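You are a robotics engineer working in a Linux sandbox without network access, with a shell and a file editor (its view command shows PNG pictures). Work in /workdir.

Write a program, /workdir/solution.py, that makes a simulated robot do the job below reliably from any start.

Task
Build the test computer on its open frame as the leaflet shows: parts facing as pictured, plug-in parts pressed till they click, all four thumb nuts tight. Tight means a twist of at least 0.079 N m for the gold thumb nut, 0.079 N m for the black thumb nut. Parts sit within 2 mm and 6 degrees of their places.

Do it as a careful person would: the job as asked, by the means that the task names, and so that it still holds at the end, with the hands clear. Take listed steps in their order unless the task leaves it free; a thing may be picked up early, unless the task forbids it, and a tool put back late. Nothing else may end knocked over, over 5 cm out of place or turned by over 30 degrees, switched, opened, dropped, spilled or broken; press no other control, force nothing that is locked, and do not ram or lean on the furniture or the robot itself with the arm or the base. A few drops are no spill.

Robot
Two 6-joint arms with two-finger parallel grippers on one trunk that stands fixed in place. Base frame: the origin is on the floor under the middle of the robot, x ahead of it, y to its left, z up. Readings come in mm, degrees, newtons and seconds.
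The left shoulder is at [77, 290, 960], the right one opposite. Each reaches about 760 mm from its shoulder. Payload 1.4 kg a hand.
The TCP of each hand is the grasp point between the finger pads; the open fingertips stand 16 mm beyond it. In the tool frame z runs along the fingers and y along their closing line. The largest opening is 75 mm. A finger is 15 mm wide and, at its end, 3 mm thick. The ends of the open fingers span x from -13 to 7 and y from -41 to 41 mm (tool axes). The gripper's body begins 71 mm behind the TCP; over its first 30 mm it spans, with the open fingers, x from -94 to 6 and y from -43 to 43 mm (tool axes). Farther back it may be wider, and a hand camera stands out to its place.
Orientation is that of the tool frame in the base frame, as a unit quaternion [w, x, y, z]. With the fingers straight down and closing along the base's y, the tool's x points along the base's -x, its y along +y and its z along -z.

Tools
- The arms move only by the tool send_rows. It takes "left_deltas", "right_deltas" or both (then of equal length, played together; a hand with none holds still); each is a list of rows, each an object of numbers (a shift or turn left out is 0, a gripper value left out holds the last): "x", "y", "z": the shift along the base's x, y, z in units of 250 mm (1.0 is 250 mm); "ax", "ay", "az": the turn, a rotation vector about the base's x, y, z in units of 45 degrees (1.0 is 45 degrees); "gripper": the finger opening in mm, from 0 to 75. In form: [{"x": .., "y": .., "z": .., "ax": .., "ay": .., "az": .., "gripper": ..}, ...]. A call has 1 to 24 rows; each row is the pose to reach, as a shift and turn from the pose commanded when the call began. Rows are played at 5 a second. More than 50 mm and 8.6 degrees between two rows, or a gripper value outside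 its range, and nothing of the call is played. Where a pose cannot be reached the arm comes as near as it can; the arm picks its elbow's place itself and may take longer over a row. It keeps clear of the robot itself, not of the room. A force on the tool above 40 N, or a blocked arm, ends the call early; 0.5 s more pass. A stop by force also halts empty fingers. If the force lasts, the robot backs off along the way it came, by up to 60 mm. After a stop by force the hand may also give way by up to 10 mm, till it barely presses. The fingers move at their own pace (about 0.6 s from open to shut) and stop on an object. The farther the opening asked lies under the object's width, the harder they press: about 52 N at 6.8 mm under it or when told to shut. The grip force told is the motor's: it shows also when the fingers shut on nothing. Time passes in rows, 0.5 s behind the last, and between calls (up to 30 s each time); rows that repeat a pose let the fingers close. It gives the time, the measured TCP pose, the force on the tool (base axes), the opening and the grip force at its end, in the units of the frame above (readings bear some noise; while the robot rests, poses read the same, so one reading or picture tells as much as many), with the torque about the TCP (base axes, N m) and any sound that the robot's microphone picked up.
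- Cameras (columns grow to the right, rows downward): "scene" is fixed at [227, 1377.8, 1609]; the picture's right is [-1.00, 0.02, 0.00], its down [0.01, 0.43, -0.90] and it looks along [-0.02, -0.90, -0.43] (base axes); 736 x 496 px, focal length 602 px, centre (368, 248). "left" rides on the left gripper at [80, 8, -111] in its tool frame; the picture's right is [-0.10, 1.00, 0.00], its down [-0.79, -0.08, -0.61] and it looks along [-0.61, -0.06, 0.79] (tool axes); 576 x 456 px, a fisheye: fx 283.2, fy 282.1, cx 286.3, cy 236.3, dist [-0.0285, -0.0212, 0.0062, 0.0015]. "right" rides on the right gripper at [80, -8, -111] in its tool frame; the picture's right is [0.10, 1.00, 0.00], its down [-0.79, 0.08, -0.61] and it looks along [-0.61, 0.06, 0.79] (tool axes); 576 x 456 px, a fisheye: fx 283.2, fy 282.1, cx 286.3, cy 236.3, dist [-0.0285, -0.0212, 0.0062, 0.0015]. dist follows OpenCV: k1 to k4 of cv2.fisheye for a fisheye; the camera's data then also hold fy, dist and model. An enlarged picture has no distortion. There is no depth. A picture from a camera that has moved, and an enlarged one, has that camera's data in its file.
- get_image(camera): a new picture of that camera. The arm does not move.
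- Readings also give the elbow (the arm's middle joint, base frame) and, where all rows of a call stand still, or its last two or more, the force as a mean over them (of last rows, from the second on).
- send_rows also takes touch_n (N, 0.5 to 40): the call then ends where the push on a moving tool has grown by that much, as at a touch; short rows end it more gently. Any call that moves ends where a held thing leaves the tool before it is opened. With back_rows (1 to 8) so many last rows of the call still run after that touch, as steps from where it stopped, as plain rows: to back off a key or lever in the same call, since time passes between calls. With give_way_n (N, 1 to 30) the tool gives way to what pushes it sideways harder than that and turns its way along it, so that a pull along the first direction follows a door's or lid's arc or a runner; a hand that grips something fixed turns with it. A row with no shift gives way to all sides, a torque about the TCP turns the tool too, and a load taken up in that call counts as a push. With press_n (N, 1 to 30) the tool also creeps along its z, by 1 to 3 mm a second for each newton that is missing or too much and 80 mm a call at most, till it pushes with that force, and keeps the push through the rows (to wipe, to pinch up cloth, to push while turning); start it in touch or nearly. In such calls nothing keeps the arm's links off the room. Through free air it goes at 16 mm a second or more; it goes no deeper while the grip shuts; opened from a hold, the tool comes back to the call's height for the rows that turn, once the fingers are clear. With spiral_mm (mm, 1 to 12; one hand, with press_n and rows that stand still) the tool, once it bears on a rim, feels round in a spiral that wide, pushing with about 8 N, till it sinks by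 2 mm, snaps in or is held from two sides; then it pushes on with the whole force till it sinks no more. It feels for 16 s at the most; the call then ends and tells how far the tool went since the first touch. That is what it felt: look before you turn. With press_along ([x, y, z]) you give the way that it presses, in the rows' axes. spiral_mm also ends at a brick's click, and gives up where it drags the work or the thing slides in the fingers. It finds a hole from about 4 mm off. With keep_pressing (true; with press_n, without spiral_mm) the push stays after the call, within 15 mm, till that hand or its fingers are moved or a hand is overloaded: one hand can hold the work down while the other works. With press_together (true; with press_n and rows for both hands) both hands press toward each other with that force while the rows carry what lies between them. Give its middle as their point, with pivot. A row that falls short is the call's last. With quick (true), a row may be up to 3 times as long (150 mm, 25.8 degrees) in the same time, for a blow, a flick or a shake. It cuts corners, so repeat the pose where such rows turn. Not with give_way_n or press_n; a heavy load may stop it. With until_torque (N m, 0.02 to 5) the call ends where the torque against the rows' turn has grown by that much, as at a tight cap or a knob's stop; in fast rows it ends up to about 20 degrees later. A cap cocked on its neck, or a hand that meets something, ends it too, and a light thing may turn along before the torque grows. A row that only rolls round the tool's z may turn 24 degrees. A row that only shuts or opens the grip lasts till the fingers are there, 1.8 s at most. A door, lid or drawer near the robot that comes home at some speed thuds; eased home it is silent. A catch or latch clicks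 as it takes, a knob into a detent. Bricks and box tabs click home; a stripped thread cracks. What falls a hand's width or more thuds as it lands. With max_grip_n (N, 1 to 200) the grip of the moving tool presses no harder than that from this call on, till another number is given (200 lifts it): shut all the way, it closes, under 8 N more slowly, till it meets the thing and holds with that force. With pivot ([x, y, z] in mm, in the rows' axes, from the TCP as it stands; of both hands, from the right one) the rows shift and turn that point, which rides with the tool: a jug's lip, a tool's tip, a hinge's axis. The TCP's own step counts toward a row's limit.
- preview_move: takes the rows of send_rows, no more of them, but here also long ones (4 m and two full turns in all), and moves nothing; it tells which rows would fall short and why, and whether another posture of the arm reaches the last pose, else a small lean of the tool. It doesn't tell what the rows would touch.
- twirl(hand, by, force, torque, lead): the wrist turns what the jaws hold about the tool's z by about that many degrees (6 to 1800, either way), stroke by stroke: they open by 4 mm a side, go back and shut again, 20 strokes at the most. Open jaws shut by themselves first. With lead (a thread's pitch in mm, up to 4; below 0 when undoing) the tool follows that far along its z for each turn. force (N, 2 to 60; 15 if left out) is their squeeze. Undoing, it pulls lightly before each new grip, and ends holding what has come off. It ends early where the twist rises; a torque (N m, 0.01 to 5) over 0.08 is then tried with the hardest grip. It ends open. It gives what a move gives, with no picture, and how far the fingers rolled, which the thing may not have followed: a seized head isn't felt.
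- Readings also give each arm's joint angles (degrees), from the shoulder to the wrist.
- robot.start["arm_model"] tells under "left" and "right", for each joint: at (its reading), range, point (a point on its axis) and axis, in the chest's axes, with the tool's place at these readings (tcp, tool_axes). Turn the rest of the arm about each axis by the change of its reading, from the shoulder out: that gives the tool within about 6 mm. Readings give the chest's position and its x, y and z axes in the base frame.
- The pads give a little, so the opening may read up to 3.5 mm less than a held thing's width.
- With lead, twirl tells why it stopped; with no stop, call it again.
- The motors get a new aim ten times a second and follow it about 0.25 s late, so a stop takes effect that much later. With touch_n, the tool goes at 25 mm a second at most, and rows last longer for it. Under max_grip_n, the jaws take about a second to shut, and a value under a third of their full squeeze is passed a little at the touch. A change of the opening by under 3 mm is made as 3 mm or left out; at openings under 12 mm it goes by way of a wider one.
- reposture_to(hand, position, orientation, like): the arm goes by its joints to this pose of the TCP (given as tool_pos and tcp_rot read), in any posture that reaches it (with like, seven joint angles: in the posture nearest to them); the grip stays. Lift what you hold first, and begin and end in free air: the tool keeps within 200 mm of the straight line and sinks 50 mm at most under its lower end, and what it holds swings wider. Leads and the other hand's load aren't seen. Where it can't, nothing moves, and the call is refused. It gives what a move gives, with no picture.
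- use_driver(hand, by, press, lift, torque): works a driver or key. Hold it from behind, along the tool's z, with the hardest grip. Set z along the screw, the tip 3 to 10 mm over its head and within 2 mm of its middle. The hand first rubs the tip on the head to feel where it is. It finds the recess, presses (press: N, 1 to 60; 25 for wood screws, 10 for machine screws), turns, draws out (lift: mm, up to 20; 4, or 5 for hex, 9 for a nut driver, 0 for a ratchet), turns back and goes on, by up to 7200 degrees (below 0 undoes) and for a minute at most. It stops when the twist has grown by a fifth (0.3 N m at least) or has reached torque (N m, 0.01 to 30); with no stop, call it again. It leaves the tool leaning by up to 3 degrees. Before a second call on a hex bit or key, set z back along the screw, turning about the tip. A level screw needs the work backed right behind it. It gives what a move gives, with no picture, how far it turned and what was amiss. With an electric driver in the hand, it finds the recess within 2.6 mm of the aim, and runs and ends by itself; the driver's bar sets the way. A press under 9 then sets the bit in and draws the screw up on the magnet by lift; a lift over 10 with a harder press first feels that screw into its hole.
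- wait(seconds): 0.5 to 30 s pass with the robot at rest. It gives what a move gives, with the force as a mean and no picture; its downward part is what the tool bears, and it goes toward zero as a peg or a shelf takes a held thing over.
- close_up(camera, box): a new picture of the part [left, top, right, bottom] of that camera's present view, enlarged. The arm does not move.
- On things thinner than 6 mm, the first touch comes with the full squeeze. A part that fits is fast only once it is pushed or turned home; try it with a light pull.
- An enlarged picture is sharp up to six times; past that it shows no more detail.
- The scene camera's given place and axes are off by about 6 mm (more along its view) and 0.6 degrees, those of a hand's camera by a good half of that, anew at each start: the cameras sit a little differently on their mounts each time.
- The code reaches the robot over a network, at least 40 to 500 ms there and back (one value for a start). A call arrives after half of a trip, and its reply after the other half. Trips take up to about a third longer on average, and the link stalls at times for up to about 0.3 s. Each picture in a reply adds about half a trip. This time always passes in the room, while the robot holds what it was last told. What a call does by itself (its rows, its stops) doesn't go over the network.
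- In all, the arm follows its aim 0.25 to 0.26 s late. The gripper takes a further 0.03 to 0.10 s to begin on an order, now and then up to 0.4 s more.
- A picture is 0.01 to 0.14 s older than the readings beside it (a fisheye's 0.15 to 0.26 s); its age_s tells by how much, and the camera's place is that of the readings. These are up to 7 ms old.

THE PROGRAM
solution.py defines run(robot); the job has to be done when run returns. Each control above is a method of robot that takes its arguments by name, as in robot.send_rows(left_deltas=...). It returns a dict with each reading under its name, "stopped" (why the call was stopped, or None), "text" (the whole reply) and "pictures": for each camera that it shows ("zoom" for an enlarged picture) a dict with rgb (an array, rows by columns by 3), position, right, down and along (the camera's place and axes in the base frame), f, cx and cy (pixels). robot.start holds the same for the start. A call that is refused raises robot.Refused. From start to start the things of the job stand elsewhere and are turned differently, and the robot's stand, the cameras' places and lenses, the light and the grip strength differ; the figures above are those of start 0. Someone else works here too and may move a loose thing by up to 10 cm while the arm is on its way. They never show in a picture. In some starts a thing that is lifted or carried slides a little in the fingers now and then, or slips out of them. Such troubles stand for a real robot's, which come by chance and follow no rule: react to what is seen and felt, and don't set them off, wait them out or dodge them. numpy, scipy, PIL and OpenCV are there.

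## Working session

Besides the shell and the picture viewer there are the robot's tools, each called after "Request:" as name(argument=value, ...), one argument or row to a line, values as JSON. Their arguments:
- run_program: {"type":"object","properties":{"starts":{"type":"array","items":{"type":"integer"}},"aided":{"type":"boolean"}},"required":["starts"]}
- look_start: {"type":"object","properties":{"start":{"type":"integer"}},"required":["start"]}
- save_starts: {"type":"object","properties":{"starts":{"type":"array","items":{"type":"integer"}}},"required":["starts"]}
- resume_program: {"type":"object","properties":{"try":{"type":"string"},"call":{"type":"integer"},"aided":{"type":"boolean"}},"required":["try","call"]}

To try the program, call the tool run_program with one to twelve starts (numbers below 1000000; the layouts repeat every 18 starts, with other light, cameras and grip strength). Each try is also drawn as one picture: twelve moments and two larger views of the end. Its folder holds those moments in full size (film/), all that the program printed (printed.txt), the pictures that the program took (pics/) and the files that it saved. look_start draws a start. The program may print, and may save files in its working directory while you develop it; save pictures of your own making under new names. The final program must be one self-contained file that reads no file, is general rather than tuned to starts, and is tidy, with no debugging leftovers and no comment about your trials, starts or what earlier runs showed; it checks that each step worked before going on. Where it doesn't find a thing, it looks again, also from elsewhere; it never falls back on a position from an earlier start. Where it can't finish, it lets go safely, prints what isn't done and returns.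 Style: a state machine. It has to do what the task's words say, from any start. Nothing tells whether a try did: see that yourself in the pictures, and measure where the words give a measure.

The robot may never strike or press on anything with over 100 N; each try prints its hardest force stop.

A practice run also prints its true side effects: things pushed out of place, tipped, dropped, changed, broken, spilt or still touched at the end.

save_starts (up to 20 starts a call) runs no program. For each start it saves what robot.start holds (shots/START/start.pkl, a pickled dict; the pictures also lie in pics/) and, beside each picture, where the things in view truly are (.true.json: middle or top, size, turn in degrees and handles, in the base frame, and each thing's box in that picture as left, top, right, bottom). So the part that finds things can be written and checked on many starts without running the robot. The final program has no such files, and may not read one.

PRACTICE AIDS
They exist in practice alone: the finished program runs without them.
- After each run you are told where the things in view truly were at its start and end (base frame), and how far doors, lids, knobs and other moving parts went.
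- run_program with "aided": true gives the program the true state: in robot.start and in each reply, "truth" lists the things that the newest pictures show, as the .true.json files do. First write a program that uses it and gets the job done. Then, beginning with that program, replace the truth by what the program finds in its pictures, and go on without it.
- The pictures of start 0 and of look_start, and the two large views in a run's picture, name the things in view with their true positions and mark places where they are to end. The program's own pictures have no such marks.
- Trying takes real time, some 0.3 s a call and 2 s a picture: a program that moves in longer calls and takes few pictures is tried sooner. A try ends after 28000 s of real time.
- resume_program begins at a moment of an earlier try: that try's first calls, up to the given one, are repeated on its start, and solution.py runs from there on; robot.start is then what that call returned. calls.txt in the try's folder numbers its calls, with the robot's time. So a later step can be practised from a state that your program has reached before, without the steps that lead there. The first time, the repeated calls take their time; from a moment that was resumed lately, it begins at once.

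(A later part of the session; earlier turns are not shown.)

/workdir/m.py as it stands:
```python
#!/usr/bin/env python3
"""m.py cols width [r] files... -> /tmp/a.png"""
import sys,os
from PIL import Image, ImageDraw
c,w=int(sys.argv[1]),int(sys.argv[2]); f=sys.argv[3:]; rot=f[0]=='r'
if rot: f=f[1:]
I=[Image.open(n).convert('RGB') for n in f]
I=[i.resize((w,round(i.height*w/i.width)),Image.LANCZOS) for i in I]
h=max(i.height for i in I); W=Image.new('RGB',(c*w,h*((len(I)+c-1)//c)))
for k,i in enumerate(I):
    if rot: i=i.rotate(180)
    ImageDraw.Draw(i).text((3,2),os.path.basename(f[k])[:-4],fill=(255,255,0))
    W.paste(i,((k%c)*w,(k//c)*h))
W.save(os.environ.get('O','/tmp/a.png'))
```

View /tmp/a.png

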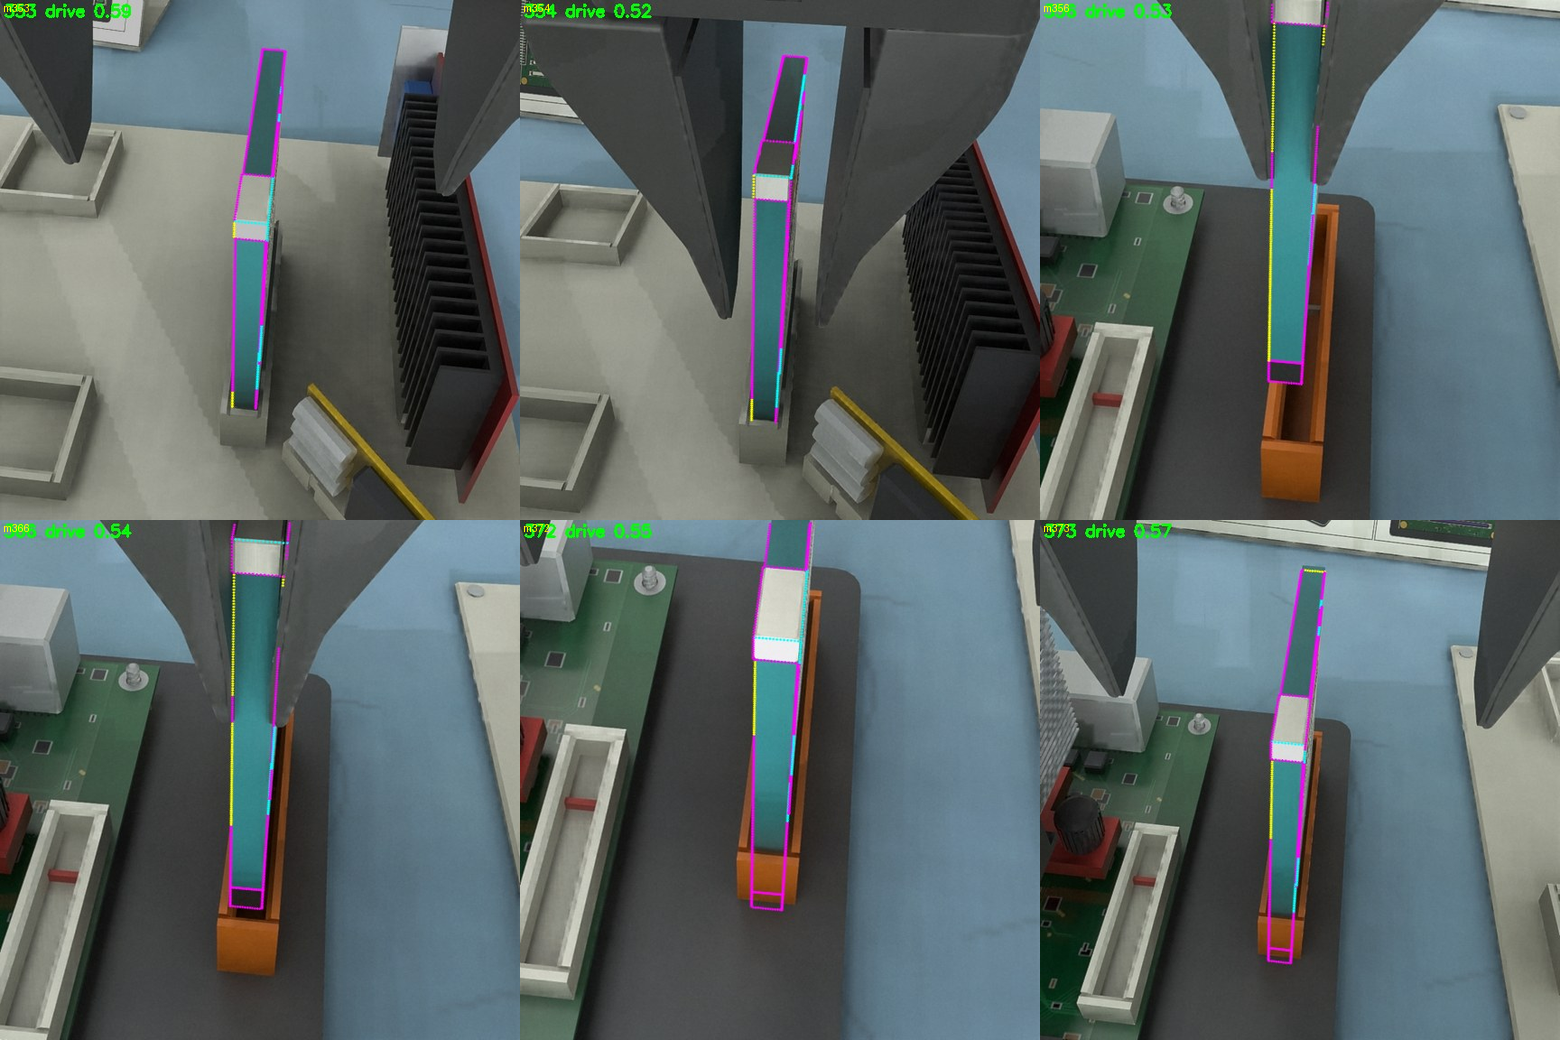

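```bash
cd /workdir && awk '/choose power module pick right 4.05/,/choose memory hand_over left 39/' runs/043_start4/printed.txt | cut -c1-125 | grep -v "checkpoint\|iden black" | head -75; sed -n '/^class Outline/,/^class Pattern/p' src/c_vision.py | head -10; grep -n "^class\|^def" src/c_vision.py
```

```text
choose power module pick right 4.05 21.5 [ 0.25 -0.   -0.97] [ 355.66 -326.05  743.97]
238 meas power module  ok  q0.50 s0.36 c0.69 n458 su3.4 tw[-4.6  0.2 -0.6  1.1  0.8  0.1] @[ 350.8 -325.5  743.3]
239 meas power module  BAD q0.40 s0.30 c0.54 n425 su4.1 tw[-0.9 -0.2  3.3  0.1 -0.4  0.6] @[ 354.2 -326.7  747.3]
Trouble in 'pick': the power module is not between the fingers
choose power module pick right 7.85 17.5 [ 0.25  0.01 -0.97] [ 354.94 -326.47  744.06]
240 meas power module  ok  q0.48 s0.34 c0.68 n428 su3.3 tw[ 0.9 -0.1  3.6  0.2 -0.6 -0.4] @[ 356.1 -326.6  747.7]
241 meas power module  BAD q0.44 s0.34 c0.58 n406 su4.5 tw[-1.6 -0.1  3.8  0.1 -0.2 -0.2] @[ 353.4 -326.5  748.2]
Trouble in 'pick': the power module is not between the fingers
choose power module pick right 10.06 17.5 [ 0.25  0.01 -0.97] [ 354.96 -326.42  744.4 ]
242 meas power module  ok  q0.51 s0.38 c0.68 n419 su2.8 tw[-2.3  0.5  2.7  0.1 -0.1  0.2] @[ 352.7 -325.9  747.1]
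243 meas power module  ok  q0.46 s0.37 c0.58 n440 su3.8 tw[-2.7 -0.3  3.   0.   0.  -0. ] @[ 351.  -326.2  747.6]
close_on miss [-1.57 -0.13  1.19]
close_on miss [ 1.24 -0.6  -0.81]
gripped 8.1 8.1
choose power module deliver right 1.64 21.5 [ 0.26 -0.01 -0.96] [425.76   0.39 763.18]
244 meas frame         ok  q0.62 s0.62 c0.61 n335 su1.2 tw[ 1.2  0.2  0.   0.2 -0.1 -0.1] @[433.   56.5 740.1]
245 meas power module  BAD q0.42 s0.45 c0.38 n348 su1.7 tw[ 2.3 -0.5  0.3 -0.  -1.8 -0.2] @[426.5   3.7 791.5]
246 meas power module  BAD q0.42 s0.45 c0.39 n383 su0.8 tw[ 2.  -0.1 -1.2  0.4  4.7  1.3] @[424.1   4.3 790. ]
Trouble in 'deliver': the power module is not seen where it should be
!!!! GIVING UP power module
choose power module deliver right 0.51 21.5 [ 0.19  0.19 -0.96] [ 420.48 -310.48  744.  ]
247 meas power module  ok  q0.46 s0.45 c0.48 n377 su0.6 tw[-1.4 -1.7  0.1 -0.4  1.   0.9] @[ 419.1 -312.1  768.3]
choose memory pick right 2.66 20.4 [ 0.01  0.25 -0.97] [ 375.72 -208.56  743.93]
248 meas memory        ok  q0.70 s0.67 c0.74 n383 su1.5 tw[ 2.3 -0.5  0.1 -0.3 -0.2  0.6] @[ 378.1 -209.1  744. ]
249 meas memory        ok  q0.58 s0.60 c0.56 n345 su1.1 tw[ 0.4  0.1 -0.2  0.2  0.1  0.1] @[ 376.8 -208.7  743.7]
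close_on miss [0.67 1.   0.44]
gripped 6.2 7.0
choose memory deliver right 1.91 20.4 [ 0.01  0.25 -0.97] [388.56  77.73 763.31]
250 meas frame         ok  q0.67 s0.64 c0.70 n346 su1.5 tw[ 0.6  0.7  1.   0.  -0.1  0.1] @[432.5  56.9 741.1]
251 meas memory        ok  q0.62 s0.62 c0.62 n289 su2.5 tw[ 0.2 -1.9 -1.4 -4.8  1.4  0.6] @[386.4  74.7 783.9]
252 meas frame         ok  q0.64 s0.62 c0.66 n367 su1.7 tw[ 0.1 -0.2 -0.5 -0.1  0.1  0.1] @[431.9  56.1 739.6]
253 meas memory        ok  q0.59 s0.60 c0.58 n289 su0.7 tw[ 0.  -0.  -0.1 -0.3  0.   0. ] @[387.3  79.7 782.5]
hover [-1.72  1.8 ] 18.86 19.48 [-0.31  0.81  0.93 -1.65 -0.25 -0.36]
hover [0.88 2.34] 13.44 13.59 [-0.12  0.01  1.18 -1.02 -0.11 -0.11]
hover [0.8  2.22] 13.43 13.56 [-0.17  0.16  0.89 -0.77 -0.26 -0.14]
hover [0.62 0.96] 13.17 13.34 [-0.04  0.29  0.6  -0.73 -0.08 -0.02]
lower [1.25 1.43] [10.4  11.24] [0.  1.2 8.2] 
bear 4.0 [1.35 1.05] [10.82 11.83] [0.4 1.2 5.4] 
stir [0.8  1.08] [10.01 10.57] [0.  0.9 6.7] 
254 meas frame         ok  q0.66 s0.61 c0.72 n336 su1.6 tw[ 0.1  0.4 -0.4 -0.   0.1 -0. ] @[432.   56.7 739.7]
255 meas memory        ok  q0.53 s0.52 c0.55 n289 su1.2 tw[ 0.  -0.2  0.4 -0.5  0.1 -0. ] @[389.3  78.1 774.9]
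hover [0.61 0.17] 11.27 11.81 [ 0.02  0.29 -0.01  0.02  0.04 -0.08]
lower [1.34 0.18] [10.64 10.69] [-0.5  0.3  7.5] 
bear 4.0 [0.5  0.15] [11.1  11.15] [0.6 1.1 5.7] 
stir [0.34 0.18] [10.71 10.81] [-1.4 -1.   8.4] 
256 meas frame         ok  q0.67 s0.63 c0.71 n329 su1.5 tw[-0.2  0.6 -0.1  0.   0.1  0.1] @[431.8  57.  740. ]
257 meas memory        ok  q0.54 s0.53 c0.56 n288 su1.0 tw[ 0.  -0.2  0.3 -0.4  0.1 -0. ] @[389.3  77.2 774.9]
hover [ 0.55 -0.78] 11.1 11.96 [ 0.04  0.28  0.14 -0.37  0.05  0.05]
lower [ 0.55 -0.5 ] [10.81 10.84] [-0.8  0.5  8.4] 
bear 4.0 [ 0.43 -0.84] [11.31 11.52] [-0.4  0.3  7. ] 
stir [ 0.63 -0.7 ] [11.17 11.34] [ 0.6 -0.6  8.5] 
258 meas frame         ok  q0.67 s0.62 c0.72 n330 su1.5 tw[-0.1  0.3 -0.4 -0.   0.1  0. ] @[431.9  56.8 739.6]
259 meas memory        ok  q0.54 s0.53 c0.56 n284 su0.8 tw[ 0.  -0.2  0.3 -0.3  0.  -0. ] @[389.4  77.3 775. ]
hover [ 0.66 -0.76] 11.61 11.68 [ 0.13  0.37 -0.08 -0.16  0.17 -0.03]
hover [ 0.76 -0.37] 11.46 11.62 [ 0.15  0.2   0.39 -0.63  0.16  0.14]
lower [ 0.82 -0.43] [11.1  11.16] [-0.6 -1.9 11.9] 
bear 4.0 [-0.07 -0.27] [11.61 11.84] [1.4 0.2 7. ] 
stir [ 0.82 -0.62] [11.49 12.01] [-0.3  0.  10.1] 
260 meas frame         ok  q0.66 s0.62 c0.71 n327 su1.1 tw[-0.4  0.  -0.  -0.   0.1  0. ] @[431.6  56.6 740. ]
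261 meas memory        ok  q0.53 s0.53 c0.54 n282 su0.7 tw[ 0.  -0.2  0.3 -0.2  0.  -0. ] @[389.3  77.7 775.3]
hover [ 0.62 -0.38] 11.69 12.08 [-0.05  0.46 -0.08 -0.23 -0.22 -0.13]
lower [0.45 0.37] [10.82 11.05] [-1.7 -3.1  8.3] 
bear 4.0 [ 1.07 -0.22] [11.87 12.16] [-0.5  0.7  7.6] 
stir [1.13 0.23] [11.54 12.01] [ 0.8 -0.7 11. ] 
Trouble in 'deliver': the memory does not go into its place
choose memory deliver right 2.44 20.4 [ 0.04  0.36 -0.93] [388.88  78.18 763.35]
262 meas frame         ok  q0.67 s0.63 c0.71 n351 su0.9 tw[ 0.4 -0.2  0.4 -0.  -0.  -0.1] @[432.6  56.4 740.4]
263 meas memory        ok  q0.59 s0.59 c0.60 n280 su1.3 tw[ 0.  -0.4  0.4 -0.5  0.  -0.1] @[386.6  76.2 779.9]
264 meas frame         ok  q0.67 s0.63 c0.72 n350 su2.8 tw[ 0.5 -0.1 -0.8 -0.1  0.  -0. ] @[432.6  56.5 739.3]
265 meas memory        ok  q0.58 s0.58 c0.58 n285 su2.1 tw[ 0.  -0.4  0.4 -0.7  0.1 -0.2] @[387.   76.5 778.9]
hover [-2.48 -1.67] 14.32 16.53 [-0.22  0.98 -0.32 -0.68 -0.53 -0.26]
hover [-2.17 -0.83] 13.54 14.49 [-0.29  0.79 -0.06 -0.78 -0.63 -0.47]
hover [-1.26  0.73] 13.73 13.82 [-0.1   0.46  0.44 -0.9   0.04 -0.26]
hover [-1.14  0.87] 13.14 13.81 [ 0.03  0.42  0.43 -0.83  0.43 -0.2 ]
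lower [-0.88  0.33] [12.51 13.15] [-1.3 -1.1 11.2] 
class Outline:
    """Points on those edges of a shape that a view should show, with the colours on either side."""

    def __init__(self, view, shape, frame, others=(), most=500):
        origin = view.eye[:3, 3]
        facing = shape.normals @ apply(inverse(frame), origin) > shape.offsets
        front = facing[shape.faces]
        ends = shape.edges[np.where(shape.soft, front[:, 0] != front[:, 1], front.any(1))]
        step = np.linalg.norm(ends[:, 1] - ends[:, 0], axis=1).sum() / 1500 + 0.01
        points = apply(frame, points_along(ends, step)[0])
4:class Solid:
29:def level(outline, z):
33:def oblong(xs, ys, z):
37:def prism(outline, zs, colour, frame=None, sharp=True):
41:def box(xs, ys, zs, colour, frame=None, sharp=True):
45:def span(middle, width):
49:def rod(x, y, diameters, zs, colour, frame=None, sides=16, start=0.0, sharp=True):
56:def wall(xs, ys, zs, colour, inward, bevel=(0.0, 0.0)):
70:def well(x, y, size, zs, thickness, colour, bevel=(0.0, 0.0)):
80:class Shape:
123:def joined(things):
129:def cast(things, origin, rays, favour=0.0):
147:def sample(image, pixels):
156:def tones(rgb):
163:def likeness(seen, expected):
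173:class View:
233:def shaded(colour, normal):
237:def points_along(ends, step):
247:class Outline:
337:class Pattern:
372:def peaks(scores, offsets):
380:class Match:
```

```bash
cd /workdir && R=runs/043_start4; ./m.py 4 400 $R/m238.jpg $R/m239.jpg $R/m245.jpg $R/m247.jpg $R/m248.jpg $R/m249.jpg $R/m251.jpg $R/m257.jpg; sed -n 247,480p src/c_vision.py
```

```text
class Outline:
    """Points on those edges of a shape that a view should show, with the colours on either side."""

    def __init__(self, view, shape, frame, others=(), most=500):
        origin = view.eye[:3, 3]
        facing = shape.normals @ apply(inverse(frame), origin) > shape.offsets
        front = facing[shape.faces]
        ends = shape.edges[np.where(shape.soft, front[:, 0] != front[:, 1], front.any(1))]
        step = np.linalg.norm(ends[:, 1] - ends[:, 0], axis=1).sum() / 1500 + 0.01
        points = apply(frame, points_along(ends, step)[0])
        points = points[view.shows(view.project(points))]
        self.grain = view.grain(np.median(points, axis=0)) if len(points) else 1e3
        local, edge = points_along(ends, max(3.0 * self.grain, step * len(points) / (3 * most)))
        keep = view.shows(view.project(apply(frame, local)))
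        edge, local = edge[keep], local[keep]
        along = unit(ends[edge, 1] - ends[edge, 0])
        points = apply(frame, local)
        reach = np.linalg.norm(points - origin, axis=1)
        across = np.cross(unit(points - origin), along @ frame[:3, :3].T)
        usable = np.linalg.norm(across, axis=1) > 0.2
        across = unit(across)
        sides = np.vstack([points + across * k for k in (-0.03, 0.03, -1.5 * self.grain, 1.5 * self.grain)])
        depth, colour, normal, which = (a.reshape(4, len(points), *a.shape[1:]) for a in
                                        cast([(shape, frame), *others], origin, unit(sides - origin), 3.0))
        usable &= (np.abs(depth[:2].min(0) - reach) < 0.6) & (which[:2] == 0).any(0)
        usable &= ~((which[2:] != 0) & (depth[2:] < reach - 3)).any(0)
        usable &= ~(np.isnan(colour[2:, :, 0]) & (which[2:] == 0)).any(0)
        same = (colour[2] == colour[3]).all(1)
        usable &= ~((colour[0] == colour[1]).all(1) & ((normal[0] * normal[1]).sum(1) > 0.85))
        usable &= ~(same & ((normal[2] * normal[3]).sum(1) > 0.85))
        self.points, self.along, self.across = local[usable], along[usable], across[usable] @ frame[:3, :3]
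        self.before, self.after = shaded(colour[2], normal[2])[usable], shaded(colour[3], normal[3])[usable]
        change = np.nan_to_num(self.after - self.before)
        self.signed = (np.linalg.norm(change, axis=1) > 45) & ~same[usable]
        self.toward = unit(change)
        self.weight = np.where(self.signed, 1.0, np.where(same[usable], 0.35, 0.7))
        self.view, self.frame = view, frame

    def in_picture(self):
        """Pixel, direction along the edge and direction across it for each point."""
        points, axes = apply(self.frame, self.points), self.frame[:3, :3]
        pixels = self.view.project(points)
        along = unit(self.view.project(points + 0.1 * self.along @ axes.T) - pixels)
        across = along[:, ::-1] * (1, -1)
        side = self.view.project(points + 0.1 * self.across @ axes.T) - pixels
        return pixels, along, across * np.sign((across * side).sum(1))[:, None]

    def slopes(self, middle):
        """Pixels that each point moves across its edge for a twist about a middle."""
        points = apply(self.frame, self.points)
        pixels, _, across = self.in_picture()
        slope = np.stack([((self.view.project(points + 0.1 * e) - pixels) * across).sum(1) * 10 for e in np.eye(3)], 1)
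        return np.hstack([slope, np.radians(np.cross(points - middle, slope))])

    def strength(self, before, after):
        """How much colours on the two sides of each point look like its edge, from 0 to 1."""
        change = after - before
        size = np.linalg.norm(change, axis=-1)
        size = np.where(self.signed, np.maximum((change * self.toward).sum(-1), 0), size)
        return size / (size + 8.0 + 0.1 * (before + after).mean(-1))

    def profiles(self, offsets, sigma):
        """Edge evidence at the given pixel offsets across each point's edge."""
        pixels, along, across = self.in_picture()
        image = self.view.blurred(sigma)
        pitch = offsets[1] - offsets[0]
        near, far = max(1, round(sigma / pitch)), max(2, round(2.2 * sigma / pitch))
        stretch = offsets[0] + pitch * np.arange(-far, len(offsets) + far)
        spots = pixels + stretch[:, None, None] * across
        line = sum(sample(image, spots + k * sigma * along) for k in (-1.5, 0, 1.5)) / 3
        count = len(offsets)
        score = self.strength(line[far - near:far - near + count], line[far + near:far + near + count])
        score = score ** 2 * (0.3 + 0.7 * np.sqrt(likeness(line[:count], self.before) *
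                                                 likeness(line[2 * far:], self.after)))
        return (score * self.view.shows(spots[far:far + count])).T

    def rate(self, frames, blur):
        """Edge evidence for poses near the outline's own. blur: in millimetres."""
        if len(self.points) < 4:
            return np.zeros(len(frames))
        sigma = min(max(0.8, blur / self.grain), 10.0)
        image = self.view.blurred(sigma)
        across = self.in_picture()[2] * 1.3 * sigma
        pixels = self.view.project(placed(frames, self.points))
        before, after = sample(image, pixels - across), sample(image, pixels + across)
        value = self.strength(before, after) * (0.15 + 0.85 * np.sqrt(
            likeness(before, self.before) * likeness(after, self.after)))
        return value * self.view.shows(pixels) @ self.weight / (self.weight.sum() + 3)


class Pattern:
    """Points on a shape and round it, with the colours that a view should show there."""

    def __init__(self, view, shape, frame, others=(), across=18):
        origin = view.eye[:3, 3]
        pixels = view.project(apply(frame, np.vstack([shape.corners, shape.edges.mean(1)])))
        margin = 0.1 * np.ptp(pixels, axis=0).max() + 1
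        low, high = np.maximum(pixels.min(0) - margin, 0), np.minimum(pixels.max(0) + margin, view.size)
        step = math.sqrt(np.prod(np.maximum(high - low, 1))) / across
        grid = np.stack(np.meshgrid(*(np.arange(a, max(b, a + 1), step) for a, b in zip(low, high))), -1)
        rays = view.rays(grid.reshape(-1, 2))
        depth, colour, normal, which = cast([(shape, frame), *others], origin, rays, 3.0)
        own = which == 0
        near = cv2.dilate(own.reshape(grid.shape[:2]).astype(np.uint8), np.ones((5, 5))).ravel() > 0
        distance = norm(apply(frame, shape.middle) - origin)
        keep = near & ~np.isnan(colour[:, 0]) & view.shows(grid.reshape(-1, 2))
        keep &= own | (depth > distance - shape.radius)
        depth = np.where(own, depth, np.minimum(depth, distance + shape.radius))
        self.points = apply(inverse(frame), origin + rays[keep] * depth[keep, None])
        self.colours, self.own = shaded(colour, normal)[keep], own[keep]
        _, kind, counts = np.unique(np.c_[colour, own][keep], axis=0, return_inverse=True, return_counts=True)
        self.weight = 1 / np.sqrt(counts[kind.ravel()] + 6.0)
        self.view = view

    def rate(self, frames):
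        """Agreement of the colours for poses near the pattern's own, from 0 to 1."""
        if self.own.sum() < 4:
            return np.zeros(len(frames))
        pixels = self.view.project(placed(frames, self.points))
        value = likeness(sample(self.view.blurred(0.7), pixels), self.colours)
        value = np.where(self.view.shows(pixels), value, 0.3)
        inner, outer = self.weight * self.own, self.weight * ~self.own
        return value @ inner / inner.sum() * np.sqrt((value @ outer + 0.3) / (outer.sum() + 0.4))


def peaks(scores, offsets):
    """Keeps only the local maxima of each profile, at their exact offsets."""
    left, centre, right = scores[:, :-2], scores[:, 1:-1], scores[:, 2:]
    top = (centre > left) & (centre >= right)
    exact = 0.5 * (left - right) / np.minimum(left - 2 * centre + right, -1e-9)
    return centre * top, offsets[1:-1] + np.clip(exact, -0.5, 0.5) * (offsets[1] - offsets[0])


class Match:
    """The pose of a shape in some views, found from a guess and its covariance (twists about the shape's middle)."""

    def __init__(self, views, shape, guess, covariance, others=(), most=400):
        self.views, self.shape, self.guess, self.others, self.most = views, shape, guess, others, most
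        self.middle = apply(guess, shape.middle)
        self.prior = self.covariance = covariance
        self.twist, self.support, self.count = np.zeros(6), 0.0, 0

    @property
    def frame(self):
        return twisted(self.guess, self.middle, self.twist)

    @property
    def surprise(self):
        return math.sqrt(self.twist @ np.linalg.solve(self.prior, self.twist))

    def outlines(self, most):
        found = [Outline(view, self.shape, self.frame, self.others, most) for view in self.views]
        return [outline for outline in found if len(outline.points) >= 4]

    def colouring(self):
        """How well the colours agree at the fitted pose."""
        patterns = [Pattern(view, self.shape, self.frame, self.others) for view in self.views]
        seen = [pattern.own.sum() * 1.0 for pattern in patterns]
        return sum(p.rate(self.frame[None])[0] * n for p, n in zip(patterns, seen)) / (sum(seen) + 1)

    def solve(self):
        """Searches as widely as the covariance asks for, then draws the shape onto the edges."""
        outlines = self.outlines(120)
        if not outlines:
            return self
        slopes = np.vstack([outline.slopes(self.middle) * outline.grain for outline in outlines])
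        doubt = math.sqrt(np.mean((slopes @ self.prior * slopes).sum(1)))
        if doubt < 0.8:
            return self.refine(3.0 * doubt)
        trials = []
        for twist in self.search(outlines, slopes, doubt):
            trial = copy.copy(self)
            trial.twist = twist
            trials.append(trial.refine(max(1.8, 0.15 * doubt)))
        return max(trials, key=lambda trial: trial.support - 0.004 * trial.surprise ** 2)

    def search(self, outlines, slopes, doubt):
        """Promising twists, by drawing ever closer samples round the best ones."""
        random = np.random.default_rng(0)
        root = np.linalg.cholesky(self.prior)
        sizes, ways = np.linalg.eigh(root.T @ slopes.T @ slopes @ root / len(slopes))
        root, sizes = root @ ways, np.sqrt(np.maximum(sizes, 1e-6))
        across = int(np.clip(self.shape.radius / 8, 18, 50))
        patterns = [Pattern(outline.view, self.shape, self.guess, self.others, across) for outline in outlines]
        best, width = np.zeros((1, 6)), 1.3 * doubt
        finest = max(0.5, min(outline.grain for outline in outlines))
        while True:
            steps = random.normal(size=(400, 6)) * np.minimum(width / sizes, 1.3 / len(best) ** 0.3)
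            draws = np.vstack([best, best[random.integers(len(best), size=400)] + steps * random.uniform(0.3, 1, (400, 1))])
            frames = twisted(self.guess, self.middle, draws @ root.T)
            scores = sum(outline.rate(frames, 0.2 * width) for outline in outlines)
            scores += sum(pattern.rate(frames) for pattern in patterns) * min(width / finest / 3, 2.0)
            scores = scores / len(outlines) - 0.002 * (draws ** 2).sum(1)
            order = np.argsort(-scores)
            best = draws[spaced(draws * sizes, order, 0.35 * width, 8)]
            width *= 0.8 if doubt > 8 else 0.55
            if width < finest:
                close = order[scores[order] > 0.88 * scores.max()]
                return draws[spaced(draws * sizes, close if len(close) else order, 2 * finest, 2)] @ root.T

    def refine(self, reach):
        """Draws the shape onto the edges that lie within a reach in millimetres."""
        prior = np.linalg.inv(self.prior)
        while True:
            outlines = self.outlines(self.most)
            if not outlines:
                self.support, self.count, self.covariance = 0.0, 0, self.prior
                return self
            lines = []
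            for outline in outlines:
                wide = max(reach / outline.grain, 3.0)
                offsets = np.linspace(-wide - 1, wide + 1, int(min(4 * wide, 40)) // 2 * 2 + 5)
                scores = outline.profiles(offsets, max(0.8, min(wide / 6, 0.5 / outline.grain)))
                lines.append((outline.slopes(self.middle + self.twist[:3]), *peaks(scores, offsets), outline.weight, wide))
            step = np.zeros(6)
            for narrow in (0.6, 0.6, 0.45, 0.45, 0.3, 0.3, 0.25):
                information, pull, found, total = prior.copy(), -prior @ self.twist, 0.0, 0.0
                for rows, scores, places, weight, wide in lines:
                    width = max(narrow * wide, 0.9)
                    chance = scores * np.exp(-0.5 * ((places - (rows @ step)[:, None]) / width) ** 2)
                    mass = chance.sum(1)
                    target = (chance * places).sum(1) / (mass + 1e-12)
                    trust = weight * mass / (mass + 0.05)
                    scale = min(1.0, 40.0 / weight.sum()) * trust / (0.7 * width) ** 2
                    information += (rows.T * scale) @ rows
                    pull += rows.T @ (scale * target)
                    found, total = found + trust.sum(), total + weight.sum()
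                step = np.linalg.solve(information, pull)
            self.twist = self.twist + step
            self.support, self.count, self.covariance = found / total, int(total), np.linalg.inv(information)
            finest = 3.0 * min(outline.grain for outline in outlines)
            if reach <= finest:
                return self
            reach = max(reach / 2.2, 0.9 * finest)
```

View /tmp/a.png

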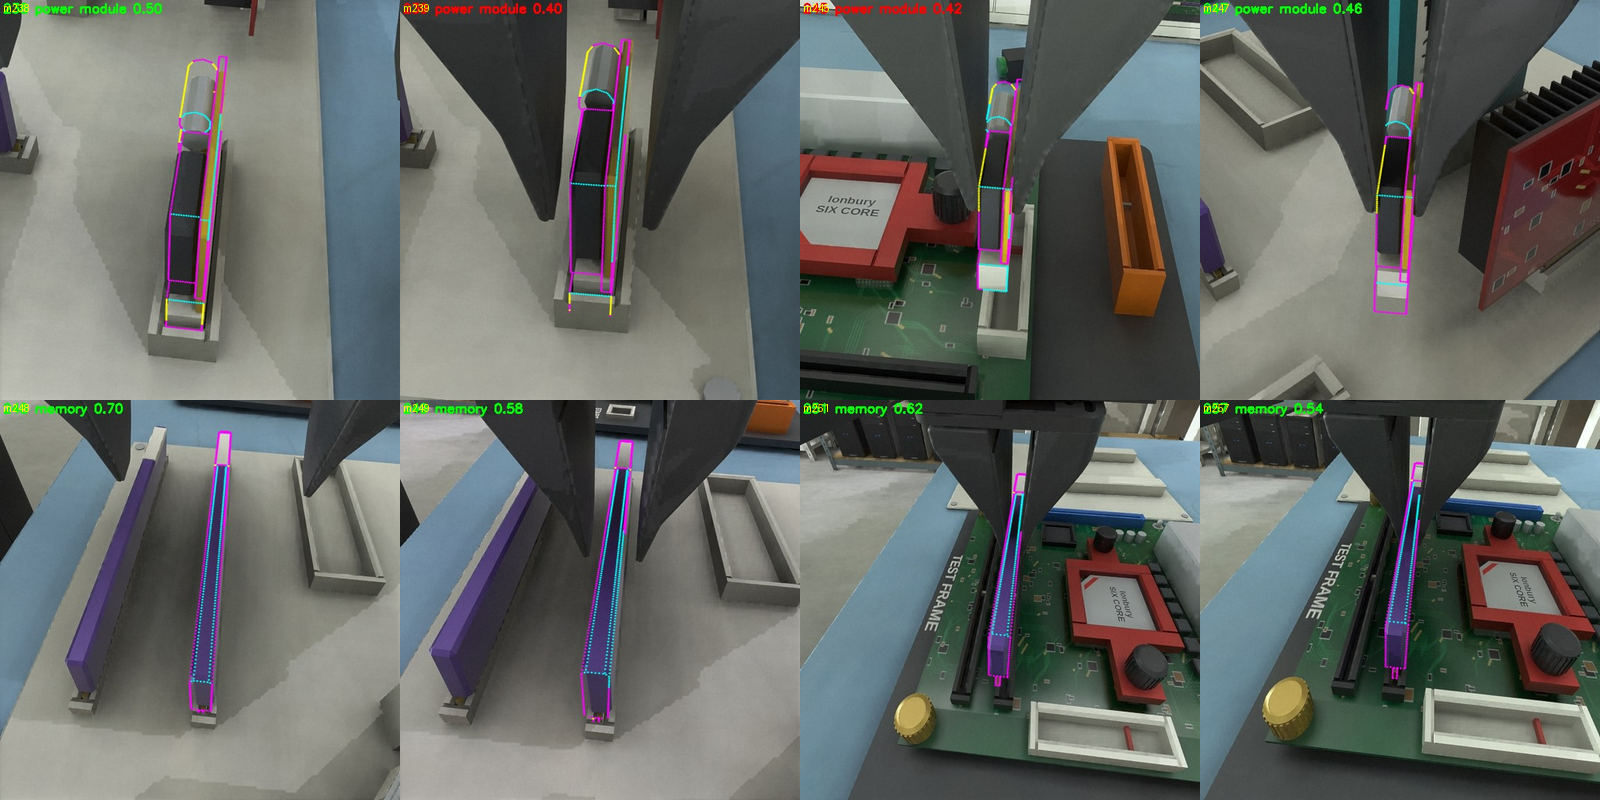

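```bash
cd /workdir && awk '/choose gold nut deliver right 1.03 26.9 \[-0.02/,/GIVING UP gold nut/' runs/043_start11/printed.txt | cut -c1-125 | grep -v "checkpoint\|iden black\|meas frame .* ok .*tw\[.\?.0\.[0-9] .\?.0\.[0-9]" | head -100
```

```text
choose gold nut deliver right 1.03 26.9 [-0.02 -0.   -1.  ] [365.53 -53.38 762.98]
059 meas gold nut      ok  q0.36 s0.34 c0.38 n234 su1.0 tw[ 0.3  1.2 -1.6  2.3 -0.3 -0.1] @[365.6 -51.  785.7]
061 meas gold nut      ok  q0.39 s0.41 c0.38 n262 su0.8 tw[ 0.1  1.  -1.6  0.   0.3  0.1] @[365.3 -51.5 772.2]
hover [ 1.15 -0.25] 10.67 10.67 [-0.17  0.1   0.04  0.03 -0.17  0.05]
hover [-0.02  0.24] 9.76 9.76 [-0.06 -0.21  0.23 -0.19 -0.15 -0.16]
lower [ 0.63 -0.83] [9. 9.] [0.8 0.3 3.8] 
bear 4.0 [ 0.76 -0.82] [8.95 8.95] [-0.4 -0.7  2.8] 
stir [ 0.47 -1.11] [9.4 9.4] [ 0.6 -0.3  3.5] 
063 meas gold nut      ok  q0.39 s0.41 c0.38 n261 su0.6 tw[ 0.1  0.8 -1.2 -0.2  0.1 -0.1] @[365.4 -53.4 770.4]
hover [-0.32  0.47] 8.53 8.53 [ 0.07 -0.19 -0.01 -0.01  0.09  0.16]
lower [-0.18  0.29] [7.88 7.88] [0.7 0.4 2.4] 
bear 4.0 [0.11 0.47] [7.73 7.73] [ 0.3 -1.1  2.9] 
stir [-0.74  0.36] [6.22 6.22] [-0.1 -1.1  3.1] 
065 meas gold nut      ok  q0.40 s0.45 c0.36 n262 su1.6 tw[ 0.   0.2 -0.5 -1.1 -0.  -0. ] @[365.5 -54.7 768.5]
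hover [-1.1   0.78] 6.02 6.02 [ 0.18 -0.61  0.06  0.07  0.14  0.03]
hover [-0.98  0.37] 6.13 6.13 [ 0.   -0.95  0.62 -0.29 -0.26  0.01]
lower [-0.04 -0.44] [7.22 7.22] [ 1.5  0.9 -0.6] 
bear 4.0 [ 0.4 -0.1] [5.78 5.78] [1.7 1.  2.1] 
stir [-0.   -0.25] [6.19 6.19] [-0.2 -0.2  1.3] 
066 meas frame         ok  q0.59 s0.49 c0.71 n265 su1.0 tw[-0.  -0.1  0.4  0.  -0.   0. ] @[443.3   4.4 740.4]
067 meas gold nut      ok  q0.40 s0.41 c0.38 n261 su1.1 tw[-0.  -0.  -0.1 -0.7 -0.  -0.1] @[365.5 -54.8 768.6]
hover [-1.04  0.67] 5.85 5.85 [ 0.19 -0.48 -0.11  0.38  0.15 -0.03]
hover [-0.49  0.43] 5.62 5.62 [-0.03 -0.58 -0.11  0.48 -0.18  0.03]
lower [-0.35  0.08] [5.49 5.49] [0.1 0.9 0.8] 
start nut -120 6.04 6.94 [ 0.   0.4 -9.5]
069 meas gold nut      ok  q0.40 s0.42 c0.38 n261 su1.5 tw[ 0.1  0.2 -0.5 -1.   0.1 -0.1] @[365.5 -54.7 768.3]
hover [-1.07  0.72] 5.83 5.83 [ 0.11 -0.72  0.15  0.22 -0.02 -0.01]
hover [-0.61  0.49] 6.11 6.11 [ 0.06 -0.87  0.5  -0.19 -0.01 -0.01]
lower [ 0.1  -0.34] [7.05 7.05] [ 1.8  1.2 -1.9] 
bear 4.0 [-0.81  0.4 ] [5.56 5.56] [-0.9 -0.6  1.4] 
stir [0.11 0.09] [5.99 5.99] [ 0.1 -0.3  0.3] 
071 meas gold nut      ok  q0.39 s0.37 c0.41 n261 su1.7 tw[ 0.   0.  -0.1 -1.2  0.1 -0. ] @[365.5 -54.9 768.5]
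hover [-1.06  0.68] 5.75 5.75 [ 0.2  -0.5  -0.16  0.35  0.24  0.12]
hover [-0.66  0.15] 5.66 5.66 [-0.05 -0.43 -0.37  0.78 -0.28  0.12]
lower [ 0.38 -0.3 ] [5.55 5.55] [2.4 0.3 1.8] 
bear 4.0 [ 0.13 -0.28] [5.54 5.54] [ 1.2 -0.2  1.4] 
stir [-0.35 -0.27] [5.89 5.89] [-0.5 -0.4 -0.9] 
073 meas gold nut      ok  q0.36 s0.32 c0.41 n263 su0.8 tw[-0.1 -0.3  0.3 -0.4 -0.1 -0. ] @[365.5 -55.1 768.8]
hover [-1.02  0.59] 5.63 5.63 [ 0.14 -0.57 -0.11  0.46  0.11  0.18]
hover [-0.54  0.1 ] 5.7 5.7 [ 0.04 -0.61 -0.03  0.48 -0.08 -0.12]
lower [ 0.2  -0.19] [5.77 5.77] [ 0.6  0.2 -1.3] 
bear 4.0 [ 0.32 -0.08] [5.38 5.38] [ 0.8 -1.1  0.3] 
start nut -120 5.82 6.59 [ 0.9  0.1 -9.7]
075 meas gold nut      ok  q0.36 s0.32 c0.41 n259 su1.0 tw[-0.1 -0.7  0.8  0.4 -0.2 -0.1] @[365.5 -55.3 769.3]
hover [-1.03  0.58] 5.76 5.76 [ 0.19 -0.49 -0.22  0.64  0.26  0.17]
hover [-0.25  1.15] 5.98 5.98 [ 0.02 -0.17 -0.73  0.9   0.06  0.12]
lower [0.8  0.47] [5.64 5.64] [-1.1 -1.9 -0.8] 
bear 4.0 [0.96 0.62] [5.71 5.71] [0.4 0.1 0.6] 
stir [0.66 0.46] [6.01 6.01] [-0.1 -1.6  0.8] 
077 meas gold nut      ok  q0.36 s0.32 c0.41 n262 su0.9 tw[ 0.   0.  -0.2 -0.6 -0.  -0. ] @[365.4 -54.8 768.6]
hover [-1.07  0.71] 5.88 5.88 [ 0.07 -0.61 -0.01  0.28  0.02 -0.09]
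hover [-0.83  0.49] 5.89 5.89 [ 0.02 -0.73  0.2   0.12 -0.16  0.06]
lower [0.21 0.19] [6.47 6.47] [ 1.3 -0.3 -1.7] 
bear 4.0 [0.3  0.52] [5.59 5.59] [ 0.2 -0.6 -1.1] 
stir [-0.33  0.3 ] [6.15 6.15] [-1.9 -1.2 -0.4] 
078 meas frame         ok  q0.59 s0.49 c0.71 n267 su0.8 tw[-0.   0.1  0.2  0.   0.  -0. ] @[443.2   4.6 740.1]
079 meas gold nut      ok  q0.37 s0.33 c0.42 n261 su0.4 tw[-0.  -0.2  0.2  0.1 -0.1 -0.1] @[365.3 -55.  769. ]
hover [-1.17  0.73] 5.97 5.97 [ 0.11 -0.53 -0.09  0.37 -0.03 -0.11]
hover [-0.84  1.16] 5.88 5.88 [ 0.07 -0.33 -0.51  0.69 -0.05 -0.  ]
hover [-0.8   1.03] 5.78 5.78 [ 0.06 -0.36 -0.47  0.69 -0.05  0.08]
lower [0.15 0.63] [5.56 5.56] [-0.9 -0.3 -2. ] 
bear 4.0 [0.23 0.52] [5.6 5.6] [ 0.  -0.4  0.1] 
stir [-0.21  0.19] [6.07 6.07] [1.2 0.  0.2] 
081 meas gold nut      ok  q0.36 s0.31 c0.42 n263 su0.7 tw[-0.  -0.3  0.3  0.2 -0.2 -0.1] @[365.3 -54.9 769. ]
hover [-1.11  0.67] 5.92 5.92 [ 0.13 -0.64  0.04  0.26  0.11  0.08]
hover [-0.74  1.05] 6.15 6.15 [ 0.04 -0.37 -0.37  0.56 -0.1  -0.08]
hover [-0.19  0.91] 6.24 6.24 [ 0.06 -0.39 -0.28  0.49  0.13  0.03]
lower [0.65 0.75] [5.92 5.92] [1.6 0.4 0.7] 
bear 4.0 [0.74 0.86] [5.9 5.9] [ 0.7 -2.  -0.5] 
stir [-0.07  0.26] [6.61 6.61] [-0.4  0.1 -0.5] 
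083 meas gold nut      ok  q0.36 s0.31 c0.42 n260 su0.8 tw[-0.  -0.3  0.2  0.2 -0.2 -0.1] @[364.9 -54.6 769.1]
hover [-1.01  0.78] 6.09 6.09 [ 0.05 -0.51 -0.12  0.33  0.22 -0.03]
hover [-0.18  1.08] 6.27 6.27 [ 0.08 -0.36 -0.32  0.49  0.19  0.11]
lower [0.63 0.78] [5.96 5.96] [-0.5 -0.6  0.2] 
bear 4.0 [0.78 1.04] [6.02 6.02] [-1.3 -1.3  0.4] 
stir [-0.51  0.34] [6.84 6.84] [0.5 0.2 0.3] 
Trouble in 'deliver': the gold nut does not go into its place
choose gold nut deliver right 0.99 26.9 [-0.01  0.01 -1.  ] [365.04 -53.14 762.77]
084 meas frame         BAD q0.28 s0.14 c0.54 n258 su1.5 tw[ 0.6  0.8  0.8  0.2 -0.1 -0.1] @[443.6   5.5 740.8]
085 meas frame         ok  q0.58 s0.49 c0.69 n261 su1.4 tw[-2.8  1.3  0.8  0.  -0.2 -2.5] @[440.3   5.9 740.7]
086 meas gold nut      ok  q0.34 s0.27 c0.43 n256 su2.5 tw[ 0.  -0.5 -0.  -0.3 -0.4 -0. ] @[359.2 -50.5 769.8]
087 meas frame         ok  q0.51 s0.37 c0.70 n277 su3.5 tw[-0.6  1.5 -0.6 -0.   0.1  0.2] @[439.    7.2 739.4]
088 meas gold nut      BAD q0.32 s0.26 c0.39 n255 su1.3 tw[ 0.1  0.6 -1.  -0.8  0.1 -0. ] @[359.3 -47.7 768.5]
089 meas gold nut      BAD q0.33 s0.27 c0.40 n257 su0.4 tw[ 0.1  0.8 -1.3 -1.8  0.  -0.1] @[359.4 -47.6 768.1]
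Trouble in 'deliver': the gold nut is not seen where it should be
choose gold nut deliver right 0.4 26.9 [-0.01  0.01 -1.  ] [ 400.   -140.    740.02]
090 meas gold nut      BAD q0.39 s0.40 c0.38 n272 su0.6 tw[-0.  -0.4 -0.6 -6.2 -0.   0.9] @[392.4 -84.5 769.6]
choose gold nut
coax gold nut drag right -44.27 0.0 [ -3.09 -38.02   0.  ] [ 390.   -150.    740.02]
091 meas gold nut      ok  q0.55 s0.57 c0.53 n361 su5.3 tw[-1.   0.2 13.1 -1.5 -1.  -0.8] @[ 392.3 -112.   753.1]
dragged [ -3.09 -38.02   0.  ] [ -4.3  -44.4    1.27] [0.5 1.1 2.4]
092 meas gold nut      BAD q0.41 s0.31 c0.54 n317 su1.7 tw[ 3.  -2.  -0.1 -0.6  2.4 -5.7] @[ 392.6 -152.1  739.9]
093 meas frame         BAD q0.23 s0.16 c0.33 n519 su2.4 tw[ 1.7 -3.4 -1.7 -0.3  0.1 -4. ] @[441.6   3.1 738.2]
094 iden frame         ok  q0.69 s0.70 c0.69 n588 su5.2 tw[-11.8  13.1   0.9  -0.4  -0.2 -47.4] @[457.1 -12.1 740.9]
095 iden gold nut      BAD q0.53 s0.44 c0.64 n189 su1.5 tw[-0.3 -2.6  4.2 -0.   0.   6.8] @[ 389.6 -144.1  750.8]
096 meas black nut     ok  q0.58 s0.76 c0.45 n299 su1.1 tw[ 3.5  0.1  1.6 -0.   0.   1.7] @[ 298.3 -327.2  741.7]
097 iden gold nut      ok  q0.62 s0.56 c0.69 n148 su2.1 tw[-2.3  0.4  5.2  0.7 -0.1 15.1] @[ 389.4 -141.3  752. ]
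choose gold nut pick right 25.3 18.9 [ 0.33  0.54 -0.77] [ 390.83 -142.46  746.71]
098 meas gold nut      ok  q0.47 s0.43 c0.51 n306 su2.6 tw[-0.8 -1.4 -5.2 -0.1  0.8  0.2] @[ 390.  -143.9  741.6]
choose gold nut
```

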